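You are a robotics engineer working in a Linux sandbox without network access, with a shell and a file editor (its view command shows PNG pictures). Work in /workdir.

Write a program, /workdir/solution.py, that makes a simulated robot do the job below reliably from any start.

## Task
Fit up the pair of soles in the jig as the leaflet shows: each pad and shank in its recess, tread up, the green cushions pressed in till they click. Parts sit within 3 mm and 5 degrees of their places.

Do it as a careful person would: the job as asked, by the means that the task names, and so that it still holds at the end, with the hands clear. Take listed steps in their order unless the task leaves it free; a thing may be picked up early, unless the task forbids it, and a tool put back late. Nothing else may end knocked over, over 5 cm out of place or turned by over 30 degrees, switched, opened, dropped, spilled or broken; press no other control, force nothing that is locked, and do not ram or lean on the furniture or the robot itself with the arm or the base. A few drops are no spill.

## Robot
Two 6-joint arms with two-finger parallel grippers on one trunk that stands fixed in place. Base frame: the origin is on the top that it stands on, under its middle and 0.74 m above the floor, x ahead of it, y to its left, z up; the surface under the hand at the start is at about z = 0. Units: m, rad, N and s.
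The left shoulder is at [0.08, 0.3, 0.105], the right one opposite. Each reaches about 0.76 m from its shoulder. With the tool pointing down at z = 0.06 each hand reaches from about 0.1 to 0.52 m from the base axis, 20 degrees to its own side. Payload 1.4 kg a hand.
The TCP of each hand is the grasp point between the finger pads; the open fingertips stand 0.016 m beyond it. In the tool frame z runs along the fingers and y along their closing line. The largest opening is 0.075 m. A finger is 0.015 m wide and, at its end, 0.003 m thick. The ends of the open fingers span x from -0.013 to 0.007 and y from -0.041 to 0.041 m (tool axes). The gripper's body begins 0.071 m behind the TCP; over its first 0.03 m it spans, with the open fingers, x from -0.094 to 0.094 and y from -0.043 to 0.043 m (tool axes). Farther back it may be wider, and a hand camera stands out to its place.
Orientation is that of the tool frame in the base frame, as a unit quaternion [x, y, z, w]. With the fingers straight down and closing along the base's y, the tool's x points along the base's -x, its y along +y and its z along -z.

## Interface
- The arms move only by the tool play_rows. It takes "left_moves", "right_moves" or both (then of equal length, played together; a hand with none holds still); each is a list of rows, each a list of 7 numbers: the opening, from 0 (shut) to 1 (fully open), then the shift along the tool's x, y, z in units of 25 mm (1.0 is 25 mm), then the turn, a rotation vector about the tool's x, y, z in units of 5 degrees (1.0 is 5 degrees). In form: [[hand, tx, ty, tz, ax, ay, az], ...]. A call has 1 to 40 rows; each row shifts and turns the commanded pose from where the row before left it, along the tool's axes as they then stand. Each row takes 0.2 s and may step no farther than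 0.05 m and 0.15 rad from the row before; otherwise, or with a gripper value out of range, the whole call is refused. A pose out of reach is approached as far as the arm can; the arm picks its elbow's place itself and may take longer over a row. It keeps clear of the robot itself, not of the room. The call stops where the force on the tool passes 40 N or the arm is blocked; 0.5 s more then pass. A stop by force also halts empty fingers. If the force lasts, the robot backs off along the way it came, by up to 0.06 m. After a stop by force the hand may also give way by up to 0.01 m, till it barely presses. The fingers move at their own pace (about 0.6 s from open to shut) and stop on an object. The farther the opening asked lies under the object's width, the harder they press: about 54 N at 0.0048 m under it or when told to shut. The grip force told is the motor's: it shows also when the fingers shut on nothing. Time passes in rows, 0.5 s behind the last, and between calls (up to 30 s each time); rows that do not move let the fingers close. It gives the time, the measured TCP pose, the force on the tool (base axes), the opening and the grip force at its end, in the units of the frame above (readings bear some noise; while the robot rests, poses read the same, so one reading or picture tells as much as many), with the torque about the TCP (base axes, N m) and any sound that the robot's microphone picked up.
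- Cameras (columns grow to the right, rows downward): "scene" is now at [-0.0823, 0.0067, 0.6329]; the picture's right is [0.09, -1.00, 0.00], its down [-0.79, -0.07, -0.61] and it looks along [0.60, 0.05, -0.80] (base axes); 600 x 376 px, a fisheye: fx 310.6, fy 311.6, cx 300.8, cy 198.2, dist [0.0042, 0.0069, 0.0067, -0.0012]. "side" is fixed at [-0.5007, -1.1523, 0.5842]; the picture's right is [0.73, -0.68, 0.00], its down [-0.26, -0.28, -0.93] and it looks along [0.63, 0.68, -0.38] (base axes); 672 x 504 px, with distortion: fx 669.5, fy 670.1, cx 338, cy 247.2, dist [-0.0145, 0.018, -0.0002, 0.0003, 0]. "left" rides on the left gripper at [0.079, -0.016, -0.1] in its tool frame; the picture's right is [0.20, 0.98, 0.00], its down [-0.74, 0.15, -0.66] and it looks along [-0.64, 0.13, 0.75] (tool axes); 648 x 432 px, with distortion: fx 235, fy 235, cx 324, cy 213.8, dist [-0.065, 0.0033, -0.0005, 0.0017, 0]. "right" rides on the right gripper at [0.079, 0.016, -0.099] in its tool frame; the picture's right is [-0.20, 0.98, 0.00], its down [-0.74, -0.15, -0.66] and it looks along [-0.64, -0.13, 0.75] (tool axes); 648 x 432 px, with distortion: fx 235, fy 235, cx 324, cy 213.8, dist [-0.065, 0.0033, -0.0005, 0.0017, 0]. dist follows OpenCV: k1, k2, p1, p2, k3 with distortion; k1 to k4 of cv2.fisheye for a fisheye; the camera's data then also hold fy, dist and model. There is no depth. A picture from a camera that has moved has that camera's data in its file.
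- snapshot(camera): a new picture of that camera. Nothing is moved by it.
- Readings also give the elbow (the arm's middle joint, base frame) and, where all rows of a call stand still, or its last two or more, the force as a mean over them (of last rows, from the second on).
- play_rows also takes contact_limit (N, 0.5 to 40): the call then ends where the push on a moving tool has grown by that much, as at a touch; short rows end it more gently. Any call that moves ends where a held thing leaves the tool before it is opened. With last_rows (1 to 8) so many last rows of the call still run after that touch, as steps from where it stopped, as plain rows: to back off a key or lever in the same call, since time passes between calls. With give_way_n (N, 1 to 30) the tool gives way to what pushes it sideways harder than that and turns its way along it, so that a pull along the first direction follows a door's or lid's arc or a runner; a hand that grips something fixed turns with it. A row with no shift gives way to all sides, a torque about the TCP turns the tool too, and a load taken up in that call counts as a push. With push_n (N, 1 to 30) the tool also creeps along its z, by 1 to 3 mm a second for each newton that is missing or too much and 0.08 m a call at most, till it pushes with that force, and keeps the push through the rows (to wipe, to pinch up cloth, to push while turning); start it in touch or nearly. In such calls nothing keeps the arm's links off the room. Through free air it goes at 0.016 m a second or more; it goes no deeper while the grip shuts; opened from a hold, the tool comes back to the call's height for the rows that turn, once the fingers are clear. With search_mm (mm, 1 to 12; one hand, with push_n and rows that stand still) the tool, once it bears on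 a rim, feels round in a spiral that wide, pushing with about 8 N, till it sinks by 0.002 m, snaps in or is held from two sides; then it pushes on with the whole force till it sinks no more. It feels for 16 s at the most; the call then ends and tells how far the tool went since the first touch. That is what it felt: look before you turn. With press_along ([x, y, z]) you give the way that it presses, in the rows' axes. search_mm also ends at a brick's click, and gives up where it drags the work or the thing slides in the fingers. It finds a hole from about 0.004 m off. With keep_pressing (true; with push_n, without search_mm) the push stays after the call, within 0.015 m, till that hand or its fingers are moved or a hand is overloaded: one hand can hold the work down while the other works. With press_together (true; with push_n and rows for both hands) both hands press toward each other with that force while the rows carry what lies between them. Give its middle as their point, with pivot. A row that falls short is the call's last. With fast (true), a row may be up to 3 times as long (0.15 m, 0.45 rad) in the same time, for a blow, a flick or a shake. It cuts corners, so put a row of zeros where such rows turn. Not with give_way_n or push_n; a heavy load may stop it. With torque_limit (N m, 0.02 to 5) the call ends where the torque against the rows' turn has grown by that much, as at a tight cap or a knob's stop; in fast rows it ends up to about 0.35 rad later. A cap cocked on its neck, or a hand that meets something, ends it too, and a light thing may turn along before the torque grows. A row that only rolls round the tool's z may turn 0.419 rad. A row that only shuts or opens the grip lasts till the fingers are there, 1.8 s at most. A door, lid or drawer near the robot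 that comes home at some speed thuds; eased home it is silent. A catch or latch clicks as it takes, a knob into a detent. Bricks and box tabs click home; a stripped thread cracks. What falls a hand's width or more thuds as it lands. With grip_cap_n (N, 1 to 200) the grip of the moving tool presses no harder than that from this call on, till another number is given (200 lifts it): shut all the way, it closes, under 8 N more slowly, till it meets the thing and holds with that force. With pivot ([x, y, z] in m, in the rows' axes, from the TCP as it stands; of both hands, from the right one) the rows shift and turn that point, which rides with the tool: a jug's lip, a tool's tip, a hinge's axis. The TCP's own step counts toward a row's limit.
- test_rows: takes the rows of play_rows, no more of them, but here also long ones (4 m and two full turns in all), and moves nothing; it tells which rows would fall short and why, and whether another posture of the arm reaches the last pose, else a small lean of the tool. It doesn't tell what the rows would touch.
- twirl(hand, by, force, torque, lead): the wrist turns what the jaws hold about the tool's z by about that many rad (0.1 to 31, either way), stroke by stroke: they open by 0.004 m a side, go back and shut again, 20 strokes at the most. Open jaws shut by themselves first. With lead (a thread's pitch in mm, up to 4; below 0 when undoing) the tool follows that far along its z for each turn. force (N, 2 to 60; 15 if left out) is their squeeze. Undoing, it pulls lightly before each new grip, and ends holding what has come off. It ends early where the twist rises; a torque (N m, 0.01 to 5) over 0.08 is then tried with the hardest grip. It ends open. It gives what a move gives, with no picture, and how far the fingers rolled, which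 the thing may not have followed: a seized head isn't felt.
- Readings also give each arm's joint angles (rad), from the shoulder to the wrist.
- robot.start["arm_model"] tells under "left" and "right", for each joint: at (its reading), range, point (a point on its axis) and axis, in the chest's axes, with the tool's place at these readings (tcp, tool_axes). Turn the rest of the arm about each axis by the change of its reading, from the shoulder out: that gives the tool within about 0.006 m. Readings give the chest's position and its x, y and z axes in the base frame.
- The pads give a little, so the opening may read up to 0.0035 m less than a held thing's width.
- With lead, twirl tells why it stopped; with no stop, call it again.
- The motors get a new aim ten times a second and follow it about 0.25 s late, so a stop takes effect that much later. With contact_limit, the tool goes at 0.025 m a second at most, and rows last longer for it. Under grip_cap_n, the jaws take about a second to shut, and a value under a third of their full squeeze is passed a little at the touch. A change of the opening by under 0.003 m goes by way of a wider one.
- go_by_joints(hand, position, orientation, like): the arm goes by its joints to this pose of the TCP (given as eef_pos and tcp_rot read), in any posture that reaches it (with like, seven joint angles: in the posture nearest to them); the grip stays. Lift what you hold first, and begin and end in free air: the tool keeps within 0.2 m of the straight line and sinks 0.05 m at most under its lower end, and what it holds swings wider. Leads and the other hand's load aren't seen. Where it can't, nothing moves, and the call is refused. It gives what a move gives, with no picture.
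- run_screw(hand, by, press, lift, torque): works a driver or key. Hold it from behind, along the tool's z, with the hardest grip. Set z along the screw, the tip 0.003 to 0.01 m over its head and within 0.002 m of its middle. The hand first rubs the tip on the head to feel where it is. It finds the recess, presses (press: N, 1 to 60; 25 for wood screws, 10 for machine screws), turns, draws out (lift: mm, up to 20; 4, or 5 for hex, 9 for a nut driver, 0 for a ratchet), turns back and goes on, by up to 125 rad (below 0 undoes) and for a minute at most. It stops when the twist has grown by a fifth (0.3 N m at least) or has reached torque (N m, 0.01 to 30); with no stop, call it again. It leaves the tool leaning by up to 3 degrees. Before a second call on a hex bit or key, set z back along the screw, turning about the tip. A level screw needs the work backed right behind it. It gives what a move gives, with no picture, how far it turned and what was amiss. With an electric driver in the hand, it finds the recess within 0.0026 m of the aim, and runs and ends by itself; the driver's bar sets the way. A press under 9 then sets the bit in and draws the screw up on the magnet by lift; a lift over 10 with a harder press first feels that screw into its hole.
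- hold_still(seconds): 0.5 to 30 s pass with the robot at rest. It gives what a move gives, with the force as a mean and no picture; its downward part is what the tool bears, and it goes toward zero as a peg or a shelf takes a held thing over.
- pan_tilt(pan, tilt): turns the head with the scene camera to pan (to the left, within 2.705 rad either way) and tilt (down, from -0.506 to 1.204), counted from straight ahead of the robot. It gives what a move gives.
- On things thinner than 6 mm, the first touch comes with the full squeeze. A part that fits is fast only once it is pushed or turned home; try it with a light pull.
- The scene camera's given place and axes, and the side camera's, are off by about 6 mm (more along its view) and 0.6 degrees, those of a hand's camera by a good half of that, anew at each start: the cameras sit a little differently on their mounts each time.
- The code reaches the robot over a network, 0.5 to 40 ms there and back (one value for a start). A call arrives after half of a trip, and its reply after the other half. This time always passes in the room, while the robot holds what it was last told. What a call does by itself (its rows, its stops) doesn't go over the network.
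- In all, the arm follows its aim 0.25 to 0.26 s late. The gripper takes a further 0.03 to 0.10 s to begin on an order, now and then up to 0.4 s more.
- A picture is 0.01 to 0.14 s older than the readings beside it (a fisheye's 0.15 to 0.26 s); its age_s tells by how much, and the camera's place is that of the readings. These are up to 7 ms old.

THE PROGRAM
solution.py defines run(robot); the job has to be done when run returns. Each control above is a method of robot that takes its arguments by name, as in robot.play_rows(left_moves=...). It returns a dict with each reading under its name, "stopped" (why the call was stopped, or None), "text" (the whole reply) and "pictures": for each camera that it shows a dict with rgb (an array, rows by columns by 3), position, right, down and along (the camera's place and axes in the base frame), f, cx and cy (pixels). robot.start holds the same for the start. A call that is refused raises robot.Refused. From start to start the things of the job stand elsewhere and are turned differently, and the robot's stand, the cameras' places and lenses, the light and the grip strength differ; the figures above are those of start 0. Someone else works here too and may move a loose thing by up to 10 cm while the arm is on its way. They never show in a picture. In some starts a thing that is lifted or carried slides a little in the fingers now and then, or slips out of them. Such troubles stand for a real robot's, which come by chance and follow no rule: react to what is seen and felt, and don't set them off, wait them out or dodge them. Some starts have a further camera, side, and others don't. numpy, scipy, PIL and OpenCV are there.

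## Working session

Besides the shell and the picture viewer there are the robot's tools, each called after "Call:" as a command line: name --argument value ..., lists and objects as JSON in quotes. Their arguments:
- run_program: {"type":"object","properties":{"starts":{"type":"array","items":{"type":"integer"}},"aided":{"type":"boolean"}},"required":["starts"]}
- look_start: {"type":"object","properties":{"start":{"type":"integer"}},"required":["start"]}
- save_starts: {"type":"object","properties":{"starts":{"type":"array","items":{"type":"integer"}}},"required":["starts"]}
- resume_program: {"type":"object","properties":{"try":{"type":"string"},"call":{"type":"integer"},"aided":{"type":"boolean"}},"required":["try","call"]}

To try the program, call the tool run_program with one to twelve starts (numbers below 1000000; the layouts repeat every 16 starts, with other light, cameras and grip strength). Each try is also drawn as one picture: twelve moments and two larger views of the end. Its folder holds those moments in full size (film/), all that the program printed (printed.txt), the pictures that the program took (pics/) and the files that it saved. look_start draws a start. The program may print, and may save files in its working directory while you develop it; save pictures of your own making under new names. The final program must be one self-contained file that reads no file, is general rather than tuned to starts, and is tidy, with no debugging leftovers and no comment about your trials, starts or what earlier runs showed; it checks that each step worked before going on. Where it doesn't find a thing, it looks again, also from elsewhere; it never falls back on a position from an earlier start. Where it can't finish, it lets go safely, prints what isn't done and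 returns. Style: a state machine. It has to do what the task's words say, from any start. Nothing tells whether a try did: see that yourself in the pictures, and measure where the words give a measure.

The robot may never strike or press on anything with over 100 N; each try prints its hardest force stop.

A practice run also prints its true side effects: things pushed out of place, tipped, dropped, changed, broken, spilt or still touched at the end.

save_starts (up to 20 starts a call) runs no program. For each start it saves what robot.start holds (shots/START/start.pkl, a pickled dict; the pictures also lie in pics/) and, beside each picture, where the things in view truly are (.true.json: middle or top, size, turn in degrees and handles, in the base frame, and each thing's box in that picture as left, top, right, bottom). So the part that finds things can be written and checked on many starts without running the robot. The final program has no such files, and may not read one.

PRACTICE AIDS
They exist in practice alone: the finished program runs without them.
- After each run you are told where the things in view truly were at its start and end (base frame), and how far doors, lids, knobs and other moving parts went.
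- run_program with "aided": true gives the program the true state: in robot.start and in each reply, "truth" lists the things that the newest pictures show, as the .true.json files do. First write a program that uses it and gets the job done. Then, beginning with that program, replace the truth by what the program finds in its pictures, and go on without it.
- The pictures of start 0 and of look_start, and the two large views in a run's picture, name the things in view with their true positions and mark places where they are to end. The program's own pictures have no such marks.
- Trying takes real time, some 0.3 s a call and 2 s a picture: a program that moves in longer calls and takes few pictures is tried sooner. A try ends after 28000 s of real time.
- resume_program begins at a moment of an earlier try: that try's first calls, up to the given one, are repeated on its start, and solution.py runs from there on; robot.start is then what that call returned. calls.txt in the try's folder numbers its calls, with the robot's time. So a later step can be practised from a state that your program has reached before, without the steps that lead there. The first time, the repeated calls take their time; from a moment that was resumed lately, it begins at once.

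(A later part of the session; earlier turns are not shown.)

```bash
cd /workdir; cat src/p3_arm.py
```

```text
# ---------------------------------------------------------------------------------------------------- the room

# Points that bound the gripper's body and its camera, in the tool's frame.
BODY = np.array([[x, s * y, z] for x, y, z in [
    (-0.094, 0.043, -0.071), (-0.04, 0.052, -0.068), (0.012, 0.052, -0.065), (0.055, 0.043, -0.075),
    (0.098, 0.035, -0.086), (0.113, 0.035, -0.103), (0.08, 0.035, -0.135), (-0.094, 0.04, -0.13),
    (-0.085, 0.035, -0.2)] for s in (-1, 0, 1)])
# Points on the gripper's axis that the robot keeps well away from its own body.
CORE = np.array([[-0.044, 0, -0.085], [-0.044, 0, -0.11]])
WALL_X, TABLE_HALF, BASE_PLATE_HALF, TRAVEL_HEIGHT = 0.755, 0.72, (0.04, 0.105), 0.06


class Setback(Exception):
    """A step did not work; the state machine decides how to go on."""


def hand_points(width):
    return np.vstack([finger_corners(width, side)[[0, 3, 4]].reshape(-1, 3) for side in (-1, 1)] + [BODY])


def hover(tool, height):
    """A tool pose drawn back by a height, partly along the fingers."""
    way = UP - tool[:3, 2]
    return pose(tool[:3, :3], tool[:3, 3] + height * way / way[2])


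class Room:
    """The things that stand too tall to be passed over."""

    def __init__(self):
        self.jig = None
        self.leaflet = None

    def clearance(self, X):
        """How far the nearest of some points is from the wall, the leaflet, the head's mast and the arms' bases."""
        gaps = [WALL_X - X[:, 0], norm(X[:, :2]) - np.where(X[:, 2] < 0.08, 0.055, 0.04)]
        gaps += [np.maximum(norm(X[:, :2] - base[:2]) - 0.045, X[:, 2] - 0.15) for base in BASE.values()]
        if self.leaflet is not None:
            x, y, z = apply(inv(self.leaflet), X).T
            gaps.append(np.max([np.abs(x) - LEAFLET_HALF - 0.005, 0.85 * (LEAFLET_LEAN * z - y), z - LEAFLET_HEIGHT], 0))
        return np.min(gaps)

    def hide_leaflet(self, view):
        x, z = Grid((-LEAFLET_HALF, 0), (LEAFLET_HALF + 0.01, LEAFLET_HEIGHT), 0.02).xy.reshape(-1, 2).T
        view.hide(apply(self.leaflet, np.column_stack([x, LEAFLET_LEAN * z, z])), 1)


# ------------------------------------------------------------------------------------------------------ an arm
# What parts an arm's readings from its true pose: joint offsets, the seats of its base and of its camera, sag under
# load and backlash. These are the usual values and their spreads; Calibration finds the actual ones.

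OFFSET, FOOT, SEAT, SAG, LASH = (slice(k, k + 6) for k in range(0, 30, 6))
MODEL_USUAL = np.r_[np.zeros(10), -0.012, np.zeros(7),
                    0, 0.0008, 0.0014, 0.007, 0.011, 0, 0.0034, 0.0012, 0.0007, 0.0008, 0.002, 0.002]
MODEL_SPREAD = np.r_[0.015, 0.015, 0.015, 0.06, 0.045, 0.045, 0.02, 0.02, 0.02, 0.008, 0.012, 0,
                     0.003, 0.003, 0.006, 0.006, 0.006, 0.006,
                     0, 0.0005, 0.0006, 0.004, 0.005, 0, 0.0007, 0.0003, 0.0003, 0.0005, 0.0008, 0.0008]
JOINT_NOISE = 0.001
JOINT_STIFFNESS = np.array([130, 130, 130, 10, 10, 10])
ROW_UNIT, ROW_GRAIN = np.repeat([0.025, np.radians(5)], 3), np.repeat([0.0001, np.radians(0.01)], 3)
HOME, REST_YAW = np.array([0, 0.44, 1.29, 1.42, 0, 0]), 1.35


class Arm:
    """Moves one arm to true poses, making up for its reading errors and its joints' friction."""

    def __init__(self, robot, hand, room):
        self.robot, self.hand, self.room = robot, hand, room
        self.model = MODEL_USUAL.copy()
        self.friction = np.array([0.0065, 0.007, 0.017, 0.014, 0.014, 0.015])
        self.u, self.side, self.clicks = None, np.zeros(6), 0
        self.read(robot.start)
        self.aim = self.u.copy()
        self.commanded, self.in_step = forward(hand, self.aim), False
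        self.opening = float(np.clip(self.width / FULL_OPENING, 0, 1))
        self.load = np.zeros((0, 3))
        self.goal, self.failures = self.q, []

    # What the readings mean.

    def read(self, reply):
        s, q = SIDE[self.hand], reply[self.hand + "_joint angles"]
        u = np.array([-s * q[0], q[1], q[3], q[4], s * (q[5] - np.pi / 2), -s * q[6]])
        miss, J = jacobian(lambda d: forward(self.hand, u + d)[:3, 3] - reply[self.hand + "_eef_pos"], 6)
        u -= J.T @ np.linalg.solve(J @ J.T + 0.03 * np.eye(3), miss)
        if self.u is not None:
            lash, lag = np.maximum(self.model[LASH], 0.0005), self.aim - u
            pushed = (np.abs(u - self.u) > 0.02) & (np.abs(lag) > 0.003)
            self.side = np.where(pushed, np.sign(lag), np.clip(self.side + (u - self.u) / lash, -1, 1))
        self.u, self.width, self.reply = u, reply[self.hand + "_gripper_width"], reply

    def joints(self, u, side, model):
        return u + model[OFFSET] + model[SAG] * gravity_torques(self.hand, u) - model[LASH] * side

    def foot(self, model=None):
        """The motion that takes the arm from where it is read to stand to where it stands."""
        T = step((self.model if model is None else model)[FOOT])
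        T[:3, 3] += BASE[self.hand] - T[:3, :3] @ BASE[self.hand]
        return T

    def tool_at(self, q, model=None):
        return self.foot(model) @ forward(self.hand, q)

    def camera_on(self, tool, model=None):
        return tool @ CAMERA_MOUNT[self.hand] @ step((self.model if model is None else model)[SEAT])

    @property
    def q(self):
        """The true joint angles."""
        return self.joints(self.u, self.side, self.model)

    @property
    def tool(self):
        return self.tool_at(self.q)

    def reading_for(self, q, side=0.0):
        return 2 * q - self.joints(q, side, self.model)

    def solve(self, T):
        """True joint angles for a true tool pose; None where the arm cannot take it."""
        q = inverse(self.hand, inv(self.foot()) @ T)
        return q if q is not None and self.slack(q) >= 0 else None

    def slack(self, q):
        """How far the nearest joint is from its limit."""
        return np.minimum(q - self.model[OFFSET] - JOINT_MIN, JOINT_MAX + self.model[OFFSET] - q).min()

    def reach(self, T):
        q = self.solve(T)
        if q is None:
            raise Setback(f"a pose is out of the {self.hand} arm's reach")
        return q

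    def look(self, margin=4):
        tool = self.tool
        view = View(self.robot.snapshot(camera=self.hand)["pictures"][self.hand], self.camera_on(tool))
        view.hide_hand(tool, self.width, margin)
        keep(self, view)  #DEV
        return view

    # Where it may go.

    def points(self, T, width=None):
        return apply(T, np.vstack([hand_points(self.opening * FULL_OPENING if width is None else width), self.load]))

    def clearance(self, q, width=None):
        """The least distance of the hand and its load from tall things, the arm's upper link and the other arm."""
        T = self.tool_at(q)
        X, core = self.points(T, width), apply(T, CORE)
        shoulder, elbow, *wrist = apply(self.foot(), np.array(links(self.hand, q)[:4]))
        return min(self.room.clearance(X), self.room.clearance(np.array(wrist)) - 0.035,
                   distance_to_line(X, shoulder, elbow) - 0.035, norm(X[:, :2] - BASE[self.hand][:2] * [1, -1]).min() - 0.08,
                   distance_to_line(core, shoulder, elbow) - 0.103, norm(core).min() - 0.127,
                   *(distance_to_line(core, base * [1, 1, 0], base) - 0.112 for base in BASE.values()))

    def shun(self, weight):
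        """Notes that the work went wrong at the goal of the last journey."""
        self.failures.append((self.tool_at(self.goal), weight))

    def aversion(self, T):
        """How much has gone wrong near a tool pose; infinite where that is too much to try it again."""
        total = sum(weight for goal, weight in self.failures
                    if norm((T - goal)[:2, 3]) < 0.035 and norm(gap(goal, T)[3:]) < 0.25)
        return total if total < 4 else np.inf

    def lowest(self, q):
        return self.points(self.tool_at(q))[:, 2].min()

    def lifted(self, q, height):
        """Joint angles near q with which nothing of the hand hangs lower than a height."""
        q = q.copy()
        for _ in range(6):
            short = height - self.lowest(q)
            if short < 0.001:
                break
            higher = inverse(self.hand, raised(forward(self.hand, q), short))
            q = q - [0, short / 0.5, 0, 0, 0, 0] if higher is None else higher
            q = np.clip(q, JOINT_MIN + self.model[OFFSET], JOINT_MAX + self.model[OFFSET])
        return q

    def leg(self, a, b, height):
        way = gap(forward(self.hand, a), forward(self.hand, a + (b - a) / 20)) * 20
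        count = int(max(norm(b - a) / 0.13, norm(way[3:]) / 0.12, norm(way[:3]) / 0.038)) + 1
        return [self.lifted(a + (b - a) * k / count, height) for k in range(1, count)] + [b]

    def detours(self, start, goal):
        """Lists of postures to pass on the way to a goal, the plainest first."""
        def drawn_in(q, roll):
            return np.array([q[0], 0.45, 1.85, 1.0, 0, roll])

        middle, random = (start + goal) / 2, np.random.default_rng(len(self.failures))
        yield from ([], [drawn_in(middle, middle[5])], [drawn_in(start, start[5]), drawn_in(goal, goal[5])],
                    [drawn_in(start, start[5]), drawn_in(middle, 0), drawn_in(goal, goal[5])])
        for spread in np.linspace(0.1, 0.8, 60):
            yield [np.clip(random.normal(middle, spread), JOINT_MIN + 0.1, JOINT_MAX - 0.1)]

    def route(self, goal, height=TRAVEL_HEIGHT):
        """A path of joint angles to a goal that keeps clear of the room and the robot; None if there is none."""
        start = self.q
        height = min(height, self.lowest(goal))

        def clear_paths():
            for margin in np.minimum([0.02, 0.01], min(self.clearance(start), self.clearance(goal)) - 0.003):
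                for stops in self.detours(start, goal):
                    corners = [start] + [self.lifted(q, height) for q in stops] + [goal]
                    path = [q for a, b in zip(corners, corners[1:]) for q in self.leg(a, b, height)]
                    if all(self.clearance(q) > margin for q in path):
                        yield path

        return next(filter(self.can_follow, itertools.islice(clear_paths(), 8)), None)

    # Moving.

    def drag(self, q, direction):
        """How far the aim has to lead the joints for them to move in a direction."""
        load = np.abs(gravity_torques(self.hand, q))
        return direction * (self.friction + [0, 0.0019 * load[1], 0, 0, 0, 0]) - load * [0, 0.0003, 0.0008, 0.005, 0, 0]

    def rows(self, aims, opening):
        """Rows that lead through a list of aims, and the commanded pose after them.

        A step that would be too long is split. The robot rounds each row, so each one makes up for the one before.
        """
        rows, last, T = [], self.aim, self.commanded
        for aim in aims:
            for count in itertools.count(1):
                poses = [forward(self.hand, last + (aim - last) * k / count) for k in range(count + 1)]
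                steps = [gap(A, B) for A, B in zip(poses, poses[1:])]
                if all(norm(s[:3]) < 0.048 and norm(s[3:]) < 0.145 for s in steps):
                    break
            for B in poses[1:]:
                move = np.round(gap(T, B) / ROW_GRAIN) * ROW_GRAIN
                rows.append([float(opening), *map(float, move / ROW_UNIT)])
                T = T @ step(move)
            last = aim
        return rows, T

    def play(self, aims, opening=None):
        aims = [np.clip(aim, JOINT_MIN - 0.03, JOINT_MAX + 0.03) for aim in aims]
        opening = self.opening if opening is None else opening
        rows, commanded = self.rows(aims, opening)
        before = (self.hand, TAG[0], self.u, self.aim, aims[-4:], len(aims))  #DEV
        for k in range(0, len(rows), 40):
            reply = self.robot.play_rows(**{self.hand + "_moves": rows[k:k + 40]})
            note(self, reply)  #DEV
            self.clicks += any(sound in reply["text"].partition("heard:")[2] for sound in ("snap", "click"))
            if reply["stopped"] or "out of reach" in reply["text"]:
                self.shun(0 if reply["stopped"] else 4)
                self.read(reply)
                self.aim, self.commanded, self.in_step = self.u.copy(), forward(self.hand, self.u), False
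                raise Setback(f"the {self.hand} arm fell short: {reply['stopped'] or 'out of reach'}")
        self.aim, self.commanded, self.opening = aims[-1], commanded, opening
        self.read(reply)
        record(before + (self.u, reply[self.hand + "_ft_force"]))  #DEV
        return reply

    def get_in_step(self):
        """Commands the present aim as a whole pose, since rows count from a pose that a stop leaves unknown."""
        T = forward(self.hand, self.aim)
        try:
            reply = self.robot.go_by_joints(hand=self.hand, position=T[:3, 3].tolist(),
                                            orientation=Rotation.from_matrix(T[:3, :3]).as_quat().tolist(),
                                            like=self.reply[self.hand + "_joint angles"])
        except self.robot.Refused:
            return
        note(self, reply)  #DEV
        self.commanded, self.in_step = T, not reply["stopped"]
        self.read(reply)
        log("   in step", self.u - self.aim)  #DEV

    def can_follow(self, path):
        """Asks the robot whether it would go along a path of true joint angles."""
        aims = self.aims_along(path)
        picked = np.unique(np.linspace(0, len(aims) - 1, 40).round().astype(int))
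        poses = [self.commanded] + [forward(self.hand, aims[k]) for k in picked]
        rows = [[self.opening, *map(float, gap(A, B) / ROW_UNIT)] for A, B in zip(poses, poses[1:])]
        try:
            text = self.robot.test_rows(**{self.hand + "_moves": rows})["text"]
        except self.robot.Refused:
            return False
        if "fall short" in text: log("   rehearsal:", text)  #DEV
        return "fall short" not in text

    def rehearse(self, first, last):
        """Makes sure that the arm can come down to a tool pose, go on to another and rise again, with some leeway."""
        shifts = [flat(x, y) for x, y in ((0, 0), (0.005, 0), (0, 0.005), (-0.005, 0), (0, -0.005), (0, 0))]
        poses = [hover(first, 0.03)] + [shift @ tool for tool in (first, last) for shift in shifts] + [hover(last, 0.03)]
        path = [q for q in map(self.solve, poses) if q is not None]
        if not path or not self.can_follow(path + [self.lifted(path[-1], TRAVEL_HEIGHT)]):
            self.shun(4)
            raise Setback(f"the {self.hand} arm would come too near to the robot")

    def aims_along(self, path):
        aims, last, direction = [], self.q, self.side
        for q in path:
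            direction = np.where(np.abs(q - last) > 0.0005, np.sign(q - last), direction)
            aims.append(self.reading_for(q, direction) + self.drag(q, direction))
            last = q
        return aims

    def pushing(self, T, force):
        """The joint angles to aim at for the tool to stay at a pose while it pushes with a force."""
        q = self.reach(T)
        J = jacobian(lambda d: apply(self.tool_at(q + d), TIP * UP), 6)[1]
        return q + J.T @ force / JOINT_STIFFNESS

    def follow(self, path):
        """Runs along a path of true joint angles, slowing toward its end."""
        before = path[-2] if len(path) > 1 else self.q
        if np.abs(path[-1] - before).max() > 0.03:
            path = path[:-1] + [before + (path[-1] - before) * k for k in (0.6, 0.9, 1.0)]
        return self.play(self.aims_along(path))

    def rise(self, height=TRAVEL_HEIGHT):
        """Lifts the hand; where the robot's body is in the way, it goes back to where its last journey ended."""
        path = self.leg(self.q, self.lifted(self.q, height), 0.0)
        self.follow(path if self.can_follow(path) else self.leg(self.q, self.goal, 0.0))

    def travel(self, goal, height=TRAVEL_HEIGHT):
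        if self.lowest(self.q) < height - 0.015:
            self.rise(height)
        self.goal = goal
        path = self.route(goal, height)
        if path is None:
            raise Setback(f"no free path for the {self.hand} arm")
        self.follow(path)
        if not self.in_step:
            self.get_in_step()

    def line(self, T, pace=0.015):
        """True joint angles along the straight way to a pose."""
        start = self.tool
        way = gap(start, T)
        count = int(max(norm(way[:3]) / pace, norm(way[3:]) / 0.08)) + 1
        path = [self.solve(start @ step(way * k / count)) for k in range(1, count)]
        return [q for q in path if q is not None] + [self.reach(T)]

    def glide(self, T, pace=0.015):
        return self.follow(self.line(T, pace))

    def withdraw(self, height):
        """Draws the tool back by a height: partly along the fingers where the joints allow that, else upward."""
        T = hover(self.tool, height)
        if self.solve(T) is None:
            return self.follow(self.leg(self.q, self.lifted(self.q, self.lowest(self.q) + height), 0.0))
        return self.glide(T)

    def resting(self, share):
        """An aim that leads no joint by more than a share of what would move it, so that none creeps on."""
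        return self.u + np.clip(self.aim - self.u, self.drag(self.q, -share), self.drag(self.q, share))

    def settle(self, T, across=0.001, height=0.0007, turn=0.006, tries=6):
        """Brings the tool to a pose by short corrections; tells whether it came within the tolerances."""
        scale = np.array([across, across, height, 0.012, 0.012, turn])
        extra = np.zeros((2, 6))
        for attempt in range(tries + 1):
            q, axes = self.q, np.kron(np.eye(2), T[:3, :3]) / scale[:, None]
            miss, J = jacobian(lambda d: axes @ gap(T, self.tool_at(q + d)), 6)
            log("   settle", (miss * scale * 1e3).round(1))  #DEV
            if np.abs(miss).max() < 1 or attempt == tries:
                return bool(np.abs(miss).max() < 1)
            change = self.fewest_joints(miss, J)
            way = np.sign(change)
            slack = way * np.where(way > 0, extra[0], extra[1])
            moving = self.reading_for(q + change, way) + self.drag(q, way) + slack
            self.play([np.where(way != 0, moving, self.resting(0.6))])
            short = (q + change - self.q) * way
            extra += [way > 0, way < 0] * np.clip(np.where(short > 0.8 * np.abs(change), short + 0.001, short), -0.004, 0.004)

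    @staticmethod
    def fewest_joints(miss, J):
        """The joint changes that best remove an error, given that each joint that moves also errs a little."""
        def outcome(chosen):
            change = np.zeros(6)
            change[chosen] = -np.linalg.lstsq(J[:, chosen], miss, rcond=None)[0]
            return np.sum((miss + J @ change) ** 2) + 0.0012 ** 2 * np.sum(J[:, chosen] ** 2), change
        choices = [list(c) for n in range(1, 7) for c in itertools.combinations(range(6), n)]
        return min(map(outcome, choices), key=lambda pair: pair[0])[1]

    def grip(self, width):
        return self.play([self.aim], float(np.clip(width / FULL_OPENING, 0, 1)))

    def rest(self, yaw=REST_YAW):
        """Folds the arm and turns it to its own side."""
        self.travel(np.array([yaw * SIDE[self.hand], 0.0, 1.65, 1.3, 0, 0]), 0.1)

    def park(self):
        """Turns the arm to the back, where it hides the least of the table from the head."""
        self.rest(2.3)
        self.travel(np.array([2.3 * SIDE[self.hand], 0.45, 1.25, 1.35, 0, 0]), 0.1)


# ------------------------------------------------------------------------------------------------- calibration

class Calibration:
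    """A Kalman filter over both arms' models and the jig's place, fed with the hand cameras' views of the jig."""

    def __init__(self, arms, room):
        self.arms, self.room = arms, room
        self.slots = {hand: np.r_[30 * k:30 * k + 30, 60:63] for k, hand in enumerate(arms)}
        self.state = np.r_[MODEL_USUAL, MODEL_USUAL, room.jig[:2, 3], heading(room.jig)]
        self.covariance = np.diag(np.r_[MODEL_SPREAD, MODEL_SPREAD, 0.02, 0.02, 0.04] ** 2)
        self.random = np.random.default_rng(0)
        for arm in arms.values():
            self.update(arm, lambda x, arm=arm: (arm.tool_at(arm.joints(HOME, 0, x), x)
                                                 - forward(arm.hand, HOME))[:3, 3], np.eye(3) * 0.004 ** 2)

    def update(self, arm, miss, noise):
        """Takes in a measurement: `miss` of the arm's part of the state is zero but for noise."""
        slot, state = self.slots[arm.hand], self.state
        for _ in range(3):
            value, J = jacobian(lambda d: miss(state[slot] + d), 33)
            H = np.zeros((len(value), 63))
            H[:, slot] = J
            spread = H @ self.covariance @ H.T + noise
            surprise = value + H @ (self.state - state)
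            gain = self.covariance @ H.T @ np.linalg.inv(spread)
            state = self.state - gain @ surprise
        log("   surprise %.1f" % (surprise @ np.linalg.solve(spread, surprise)))  #DEV
        if surprise @ np.linalg.solve(spread, surprise) > 80:
            return False
        self.state, self.covariance = state, self.covariance - gain @ spread @ gain.T
        for hand, each in self.arms.items():
            each.model = state[self.slots[hand]][:30]
        self.room.jig = flat(state[60], state[61], 0, state[62])
        return True

    @staticmethod
    def jig_in_camera(arm, u, side, x):
        return inv(arm.camera_on(arm.tool_at(arm.joints(u, side, x), x), x)) @ flat(x[30], x[31], 0, x[32])

    def sensitivity(self, arm, u, side):
        x = self.state[self.slots[arm.hand]]
        M = self.jig_in_camera(arm, u, side, x)
        return jacobian(lambda d: gap(M, self.jig_in_camera(arm, u, side, x + d)), 33)[1]

    def doubt(self, arm):
        slot = self.slots[arm.hand]
        return self.covariance[np.ix_(slot, slot)]

    def search(self, view, spread):
        """The jig's pose in a view, among random poses around the expected one, drawn ever closer to the best."""
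        rim, inward = (a[::3] for a in pocket_edges())
        border = Outline(box(JIG_HALF), 0.015)
        pale, dark = rim - 0.005 * inward, rim + 0.007 * inward
        inside, outside = (at_height(border.grown(d), JIG_TOP) for d in (-0.007, 0.012))
        shade = cv2.GaussianBlur(view.bright, (0, 0), 1.5)
        plate = cv2.GaussianBlur(sharpened(view.likeness(DARK)), (0, 0), 2.5)

        def contrast(field, Ms, high, low, scale):
            a, b = (view.pixels(X @ Ms[:, :3, :3].transpose(0, 2, 1) + Ms[:, None, :3, 3]) for X in (high, low))
            steps = np.clip((sample(field, a) - sample(field, b)) / scale, -1, 1)
            return np.mean(steps * (view.shows(a) & view.shows(b)), 1)

        M, mean = inv(view.place) @ self.room.jig, np.zeros(6)
        for count in (1500, 600, 400, 400, 400):
            draws = self.random.multivariate_normal(mean, spread, count, check_valid="ignore")
            Ms = np.array([M @ step(d) for d in draws])
            score = contrast(shade, Ms, pale, dark, 0.2) + 0.5 * contrast(plate, Ms, inside, outside, 2.0)
            best = draws[np.argsort(score)[-20:]]
            mean, spread = best.mean(0), np.cov(best.T) + 0.1 * spread
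        return view.place @ M @ step(mean)

    def observe(self, arm):
        """Takes a picture of the jig and learns from it; tells whether that worked."""
        view, u, side = arm.look(8), arm.u, arm.side
        J = self.sensitivity(arm, u, side)
        jitter = JOINT_NOISE ** 2 * J[:, OFFSET] @ J[:, OFFSET].T
        spread = J @ self.doubt(arm) @ J.T + jitter
        guess = self.search(view, 2 * spread) if np.trace(spread[:3, :3]) > 0.002 ** 2 else self.room.jig
        fit = Fit(view, view.rgb[..., 0], guess, pocket_edges(), (7, 5, 3, 2, 2), IN_SPACE, 4)
        log("   jig fit", round(fit.support, 2), round(fit.seen, 2), (gap(self.room.jig, fit.pose) * 1e3).round(1))  #DEV
        if fit.support < 0.6 or fit.seen < 0.2:
            return False
        M = inv(view.place) @ fit.pose
        noise = np.linalg.inv(fit.information + np.eye(6)) + jitter + np.diag([2e-4] * 3 + [7e-4] * 3) ** 2
        return self.update(arm, lambda x: gap(M, self.jig_in_camera(arm, u, side, x)), noise)

    def viewpoints(self, arm, count=120):
        """Random postures from which the hand camera sees most of the jig's pockets."""
        rim, found = pocket_edges()[0][::8], []
        for _ in range(40000):
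            draw = self.random.uniform
            place = BASE[arm.hand] * [1, 1, 0] + rz(draw(-1.5, 1.5)) @ [draw(0.15, 0.58), 0, draw(0.07, 0.2)]
            if norm(place - self.room.jig[:3, 3]) > 0.42:
                continue
            T = pose(rotmat([*self.random.normal(0, 0.35, 2), 0]) @ rz(draw(-np.pi, np.pi)) @ DOWN, place)
            x, y, z = apply(inv(arm.camera_on(T)) @ self.room.jig, rim).T
            in_sight = (np.abs(x) < 1.3 * z) & (y > -0.85 * z) & (y < np.where(np.abs(x) < 0.6 * z, 0.0, 0.5) * z)
            q = arm.solve(T) if in_sight.mean() > 0.6 else None
            if q is not None and arm.clearance(q) > 0.04 and arm.lowest(q) > 0.06:
                found.append(q)
                if len(found) == count:
                    break
        return found

    def interest(self, arm):
        """Weights on the state whose product with its covariance is the mean square error of work on the table."""
        x, rows = self.state[self.slots[arm.hand]], []
        for yaw, (shoulder, elbow), roll in itertools.product((-0.7, 0.3), ((0.3, 2.3), (1.0, 1.1)), (-1.5, 0, 1.5)):
            u = np.array([yaw * SIDE[arm.hand], shoulder, elbow, np.pi - shoulder - elbow, 0, roll])
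            T = arm.tool_at(arm.joints(u, 0, x), x)
            J = jacobian(lambda d: gap(T, arm.tool_at(arm.joints(u, 0, x + d), x + d)), 33)[1]
            rows.append(J[2:5] * [[1], [0.1], [0.1]])
        rows.append(np.eye(33)[12:14])
        rows = np.vstack(rows)
        return rows.T @ rows / 12

    def calibrate(self, arm, views=12):
        """Visits the viewpoints that tell most, until the arm is known well enough."""
        postures, interest = self.viewpoints(arm), self.interest(arm)
        Js = [self.sensitivity(arm, q, 0) for q in postures]
        learnt = 0
        for _ in range(2 * views):
            doubt = self.doubt(arm)
            log("  doubt %.2f mm" % (1e3 * np.sqrt(np.trace(interest @ doubt))))  #DEV
            if learnt >= views or not postures:
                break
            height = 0.06 if learnt > 1 else 0.1

            def worth(k):
                J = Js[k]
                noise = JOINT_NOISE ** 2 * J[:, OFFSET] @ J[:, OFFSET].T + np.diag([4e-4] * 3 + [2e-3] * 3) ** 2
                gain = np.trace(interest @ doubt @ J.T @ np.linalg.solve(J @ doubt @ J.T + noise, J @ doubt))
                return gain * (arm.lowest(postures[k]) > height) / (3 + np.abs(postures[k] - arm.q).max())

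            best = max(range(len(postures)), key=worth)
            Js.pop(best)
            path = arm.route(postures.pop(best), height + 0.01)
            if path is not None:
                arm.follow(path)
                learnt += self.observe(arm)
        return learnt >= views // 2
```

```bash
cd /workdir; cat src/p4_plan.py
```

```text
# ---------------------------------------------------------------------------------------------------- planning

GRIP_HEIGHT, PUSH_HEIGHT, LONGEST_PUSH, EASY, HARD = 0.0043, 0.003, 0.07, 1.8, 6.0
GRASP_TILTS = np.radians([0, -10, 10, -20, 20, -30, 30, -36, -42])


class Thing:
    """An item on the table or the jig. Its shape is None until a close look has told how it lies.

    It is missing from when a close look failed to make it out until it is spotted again; till then it is only an obstacle.
    """

    def __init__(self, kind, T, shape=None, missing=False):
        self.kind, self.pose, self.shape, self.missing = kind, T, shape, missing
        self.moves = self.pushes = self.presses = self.setbacks = self.misses = 0
        self.support, self.clicked = 0.0, False

    @property
    def xy(self):
        return self.pose[:2, 3]

    @property
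    def top(self):
        return self.pose[:3, 3] + SHAPES[self.kind, 1].height * UP

    @property
    def on_table(self):
        return self.pose[2, 3] < 0.006

    def footprint(self):
        if self.shape is None:
            angles = np.arange(16) * np.pi / 8
            return self.xy + (SHAPES[self.kind, 1].radius + 0.005) * np.column_stack([np.cos(angles), np.sin(angles)])
        return apply(self.pose, at_height(self.shape.outline.points, 0))[:, :2]


class Relief:
    """A map of how high things stand on the table."""

    def __init__(self, room, arms, things):
        self.room, self.low, self.spacing = room, np.array([-0.2, -1.1]), 0.002
        self.heights = np.zeros((550, 1100), np.float32)
        areas = [(apply(room.jig, at_height(box(JIG_HALF), 0))[:, :2], JIG_TOP)]
        areas += [(apply(arm.foot(), BASE[arm.hand])[:2] + box(BASE_PLATE_HALF), 0.02) for arm in arms.values()]
        areas += [(thing.footprint(), thing.top[2]) for thing in things]
        for points, height in sorted(areas, key=lambda area: area[1]):
            cv2.fillPoly(self.heights, [np.int32(16 * (points - self.low)[:, ::-1] / self.spacing)], height, shift=4)
        self.padded = cv2.dilate(self.heights, np.ones((3, 3)))
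        self.distances = cv2.distanceTransform(np.uint8(self.heights == 0), cv2.DIST_L2, 5) * self.spacing

    def cells(self, X):
        index = np.int32((X[..., :2] - self.low) / self.spacing + 0.5)
        return np.clip(index[..., 0], 0, 549), np.clip(index[..., 1], 0, 1099)

    def headroom(self, X):
        return np.min(X[:, 2] - self.padded[self.cells(X)])

    def space(self, X):
        """How far points are from anything else on the table and from its ends."""
        sideways = TABLE_HALF - np.abs(X[:, 1] - self.room.jig[1, 3])
        return min(self.distances[self.cells(X)].min(), self.room.clearance(X), sideways.min(), X[:, 0].min())

    def free_places(self, shape, start, goal):
        """Poses on the table with room around an item, the handiest on the way between two points first."""
        rim = at_height(np.vstack([shape.outline.points[::4], 0.5 * shape.outline.points[::8]]), 0)
        spots = Grid((0.14, -0.7), (0.53, 0.71), 0.02).at(0.0).reshape(-1, 3)
        for spot in spots[np.argsort(norm(spots[:, :2] - start) + norm(spots[:, :2] - goal) + np.abs(spots[:, 0] - 0.3))]:
            if self.space(spot[None]) > 0.04:
                for yaw in np.radians(np.arange(0, 360, 20)):
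                    T = flat(*spot, yaw)
                    if self.space(apply(T, rim)) > 0.018:
                        yield T


def awkwardness(arm, tool, width, relief=None, least_height=0.016, least_clearance=0.015):
    """How awkward it is to come down to a tool pose; infinite where it cannot be done."""
    q = arm.solve(tool)
    if q is None or arm.slack(q) < 0.04:
        return np.inf
    body = apply(tool, BODY)
    height = body[:, 2].min()
    if height < least_height or relief is not None and relief.headroom(body) < 0.006:
        return np.inf
    clearance = arm.clearance(q, width)
    if clearance < least_clearance or arm.solve(hover(tool, 0.035)) is None:
        return np.inf
    return (0.02 / arm.slack(q) + 0.1 * abs(q[5]) + max(0.0, 1.4 - q[2]) + max(0.0, 0.04 - clearance) / 0.02
            + max(0.0, 0.035 - height) / 0.03 + arm.aversion(tool))


class Grasp:
    """One way for an arm to hold an item: the tool's pose in the item's frame."""

    def __init__(self, arm, shape, grip, flip, tilt, spare):
        point, angle, self.width = grip
        self.arm, self.shape, self.tilt = arm, shape, tilt
        self.rough = all(grip is not other for other in shape.grips)
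        R = rz(angle - np.pi / 2 + flip) @ ry(tilt) @ DOWN
        rim = FINGER_RIM @ R.T
        height = 0.0125 if shape.kind == "midsole" else GRIP_HEIGHT
        touching = rim[rim[:, 2] - rim[:, 2].min() < shape.height - height]
        middle = (touching.min(0) + touching.max(0)) / 2
        self.tool = pose(R, np.array([*point, height]) - [*middle[:2], rim[:, 2].min()])
        self.opening = min(self.width + spare, FULL_OPENING)
        self.points = np.vstack([finger_points(self.opening - 0.004), finger_points(self.opening + 0.002)])

    def strain(self, T, relief=None):
        """How awkward the grasp is with the item at a pose; infinite where it cannot be done."""
        tool = T @ self.tool
        strain = awkwardness(self.arm, tool, self.opening, relief)
        if np.isfinite(strain) and relief is not None and relief.headroom(apply(tool, self.points)) < 0.0005:
            return np.inf
        return strain + 2 * abs(self.tilt) + self.rough

    def strain_in_place(self, place):
        strain = self.strain(place) + (abs(self.tilt) > 0.4) if abs(self.tilt) < 0.55 and not self.rough else np.inf
        if self.shape.kind == "midsole" or not np.isfinite(strain):
            return strain
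        leads = rank_leads(self.arm, self.shape, inv(self.tool), self.width, place)
        return strain + (0.004 - leads[0][0]) / 0.002 if leads else np.inf


def grasps(arms, thing):
    spare = 0.02 if thing.on_table or thing.kind == "midsole" else 0.01
    return [Grasp(arm, thing.shape, grip, flip, tilt, spare) for tilt in GRASP_TILTS
            for grip in thing.shape.grips + thing.shape.rough_grips for arm in arms.values() for flip in (0, np.pi)]


def rank_leads(arm, shape, held, width, place):
    """Well-spaced bearings along which a held part can go corner first into its recess, best first, with their merits.

    A bearing is the better, the more leeway its corner has, the deeper the fingertips let it dip, and the less
    leverage it has to turn the part in the fingers.
    """
    tool = inv(held)
    tips = apply(tool, finger_points(width))
    options, ranked = [], []
    for lead, leeway in shape.leeways.items():
        stages = [shape.leaning(lead, LEAN, forward, height) for forward, height in
                  ((-BACK_OFF, 0), (-BACK_OFF, 0.017), (0.004, 0))]
        shallow = max(0.0, RECESS_DEPTH - apply(stages[0], tips)[:, 2].min())
        merit = leeway - 1.5 * shallow - 0.06 * abs(apply(held, shape.corner(lead))[0])
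        postures = (arm.solve(place @ T @ tool) for T in stages)
        if merit > 0 and all(q is not None and arm.slack(q) > 0.01 and arm.clearance(q, width) > 0.008 for q in postures):
            options.append((merit, lead))
    for merit, lead in sorted(options, reverse=True):
        if all(abs(wrap(lead - other)) > 0.7 for _, other in ranked):
            ranked.append((merit, lead))
    return ranked


def plan_move(arms, thing, place, relief):
    """A grasp and a pose to take a thing to: its place if one grasp will do, else a free spot on the way."""
    every = grasps(arms, thing)
    at_start = {g: g.strain(thing.pose, relief) for g in every}
    first = sorted((g for g in every if np.isfinite(at_start[g])), key=at_start.get)
    if not first:
        return None, None
    at_place = {g: g.strain_in_place(place) for g in every}
    second = sorted((g for g in every if np.isfinite(at_place[g])), key=at_place.get)
    if not second:
        raise Setback(f"neither arm can put the {thing.shape.name} in its place")
    good = [g for g in second if at_place[g] < at_place[second[0]] + 1 + thing.moves]
    direct = [g for g in good if g in first and g.arm.solve(thing.pose @ g.tool)[2] > 0.9]
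    if direct and (thing.on_table or thing.kind == "midsole"):
        return min(direct, key=lambda g: at_start[g] + at_place[g]), place
    options = []
    for T in relief.free_places(thing.shape, thing.xy, place[:2, 3]):
        onward = min(g.strain(T, relief) + at_place[g] for g in good[:4])
        if np.isfinite(onward):
            grasp = min(first[:8], key=lambda g: g.strain(T, relief) + at_start[g])
            cost = grasp.strain(T, relief) + at_start[grasp] + onward
            if np.isfinite(cost):
                options.append((cost, grasp, T))
        if len(options) == 80:
            break
    return min(options, key=lambda option: option[0])[1:] if options else (None, None)


def fingertips_on(arm, point, tilt, roll=0.0, swivel=0.0):
    """The tool's pose with the shut fingertips on a point, slanting away from the arm's base by a tilt."""
    x, y = point[:2] - BASE[arm.hand][:2]
    R = rz(np.arctan2(y, x) + swivel) @ ry(-tilt) @ DOWN @ rz(roll)
    return pose(R, point - TIP * R[:, 2])


def fingertips_behind(thing, R, ahead, margin):
    """The pose of a tool with shut fingers that is ready to push a thing in a direction."""
    X = finger_points(0.0, 12) @ R.T
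    lift = thing.pose[2, 3] + PUSH_HEIGHT - X[:, 2].min()
    axes = np.column_stack([ahead, np.cross(UP, ahead)])[:2]
    low, rim = X[X[:, 2] + lift < thing.top[2], :2] @ axes, thing.footprint() @ axes
    across = rim[:, 1].mean() - low[:, 1].mean()
    offsets = rim[:, None] - low - [0, across]
    along = offsets[np.abs(offsets[..., 1]) < 0.003, 0].min() - margin
    return pose(R, [*axes @ [along, across], lift])


def pushes(arms, thing, relief, bearable):
    """Ways to push a thing toward where it can be gripped with bearable strain, as (cost, arm, tool pose, shift)."""
    rim, tips = at_height(thing.footprint(), thing.pose[2, 3]), finger_points(0.0)
    every = [g for g in grasps(arms, thing) if 2 * abs(g.tilt) + g.rough < bearable - 0.6]

    def cost(arm, tool):
        strain = awkwardness(arm, tool, 0.0, relief, 0.011, 0.015 if bearable == EASY else 0.008)
        free = np.isfinite(strain) and relief.headroom(apply(tool, tips)) > 0.001
        return strain + np.arccos(-tool[2, 2]) if free else np.inf

    def way_to_go(ahead):
        """How far the thing must go in a direction to lie well within the room where it can be gripped."""
        within = False
        for distance in np.arange(0.02, 0.3, 0.02):
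            near = distance < LONGEST_PUSH + 0.02
            if near and relief.space(rim + distance * ahead) <= 0:
                break
            T = flat(*(distance * ahead)) @ thing.pose
            before, within = within, T[0, 3] > 0.11 and any(g.strain(T, relief if near else None) < bearable for g in every)
            if before and within:
                return distance
        return None

    stances = [(arm, fingertips_on(arm, thing.top, tilt, roll, swivel)) for arm in arms.values()
               for tilt in (0.19, -0.2, -0.45, 0.45, 0.7, 0.8, 0.87, 0.93) for roll in (0, 0.8, -0.8, 1.57, -1.57, 1.8, -1.8)
               for swivel in ((0, 0.2, -0.2) if bearable == EASY else np.arange(-0.75, 0.8, 0.15))]
    stances = [(arm, tool[:3, :3]) for arm, tool in stances if arm.solve(tool) is not None]
    ways = [(way_to_go(ahead), ahead) for ahead in (rz(bearing)[:, 0] for bearing in np.radians(np.arange(0, 360, 15)))]
    options = []
    for distance, ahead in sorted((way for way in ways if way[0]), key=lambda way: way[0]):
        for (arm, R), margin in itertools.product(stances, (0.006, 0.001, -0.003)):
            tool, shift = fingertips_behind(thing, R, ahead, margin), (min(distance, LONGEST_PUSH) + margin) * ahead
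            first = cost(arm, tool)
            if np.isfinite(first) and all(np.isfinite(cost(arm, flat(*(k * shift)) @ tool)) for k in (1, 0.67, 0.33)):
                options.append((first + 15 * distance - 150 * margin, arm, tool, shift))
        if len(options) > 60:
            break
    return sorted(options, key=lambda option: option[0])


def plan_push(arms, thing, relief):
    """An arm, its tool's pose behind a thing, and a shift that brings the thing toward where it can be gripped."""
    options = pushes(arms, thing, relief, EASY) or pushes(arms, thing, relief, HARD)
    if not options:
        raise Setback(f"neither arm can get at the {thing.shape.name}")
    return options[(thing.setbacks + thing.pushes // 4) % len(options)][1:]


def viewpoints(arms, target, distance):
    """Arms and joint angles with which a hand camera has a clear view of a point, best first, each from another side."""
    options, ranked = [], []
    for arm, tilt, roll, aside, farther in itertools.product(arms.values(), (0, 0.25, 0.5, 0.7, -0.25, -0.5),
                                                             (0, 0.8, -0.8, 1.6, -1.6), (0, 0.5, -0.5), (1, 1.25, 1.55)):
        R, ray = fingertips_on(arm, target, tilt, roll)[:3, :3], np.array([aside, -0.38, 1])
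        T = pose(R, target - R @ apply(CAMERA_MOUNT[arm.hand], ray * distance * farther / norm(ray)))
        q = arm.solve(T)
        if q is not None and arm.clearance(q, FULL_OPENING) > 0.025 and arm.lowest(q) > max(0.055, target[2] + 0.025):
            eye = arm.camera_on(T)[:3, 3] - target
            cost = 10 * norm(eye) + 2 * norm(eye[:2]) / eye[2] + 0.5 * abs(aside) + 0.3 * np.abs(q - arm.q).max()
            options.append((cost + 0.1 * abs(roll) + max(0.0, 1.3 - q[2]) + arm.aversion(T), eye, arm, q))
    for _, eye, arm, q in sorted(options, key=lambda option: option[0]):
        if all(norm(eye - other) > 0.4 * distance for other, _, _ in ranked):
            ranked.append((eye, arm, q))
    return [(arm, q) for _, arm, q in ranked]
```

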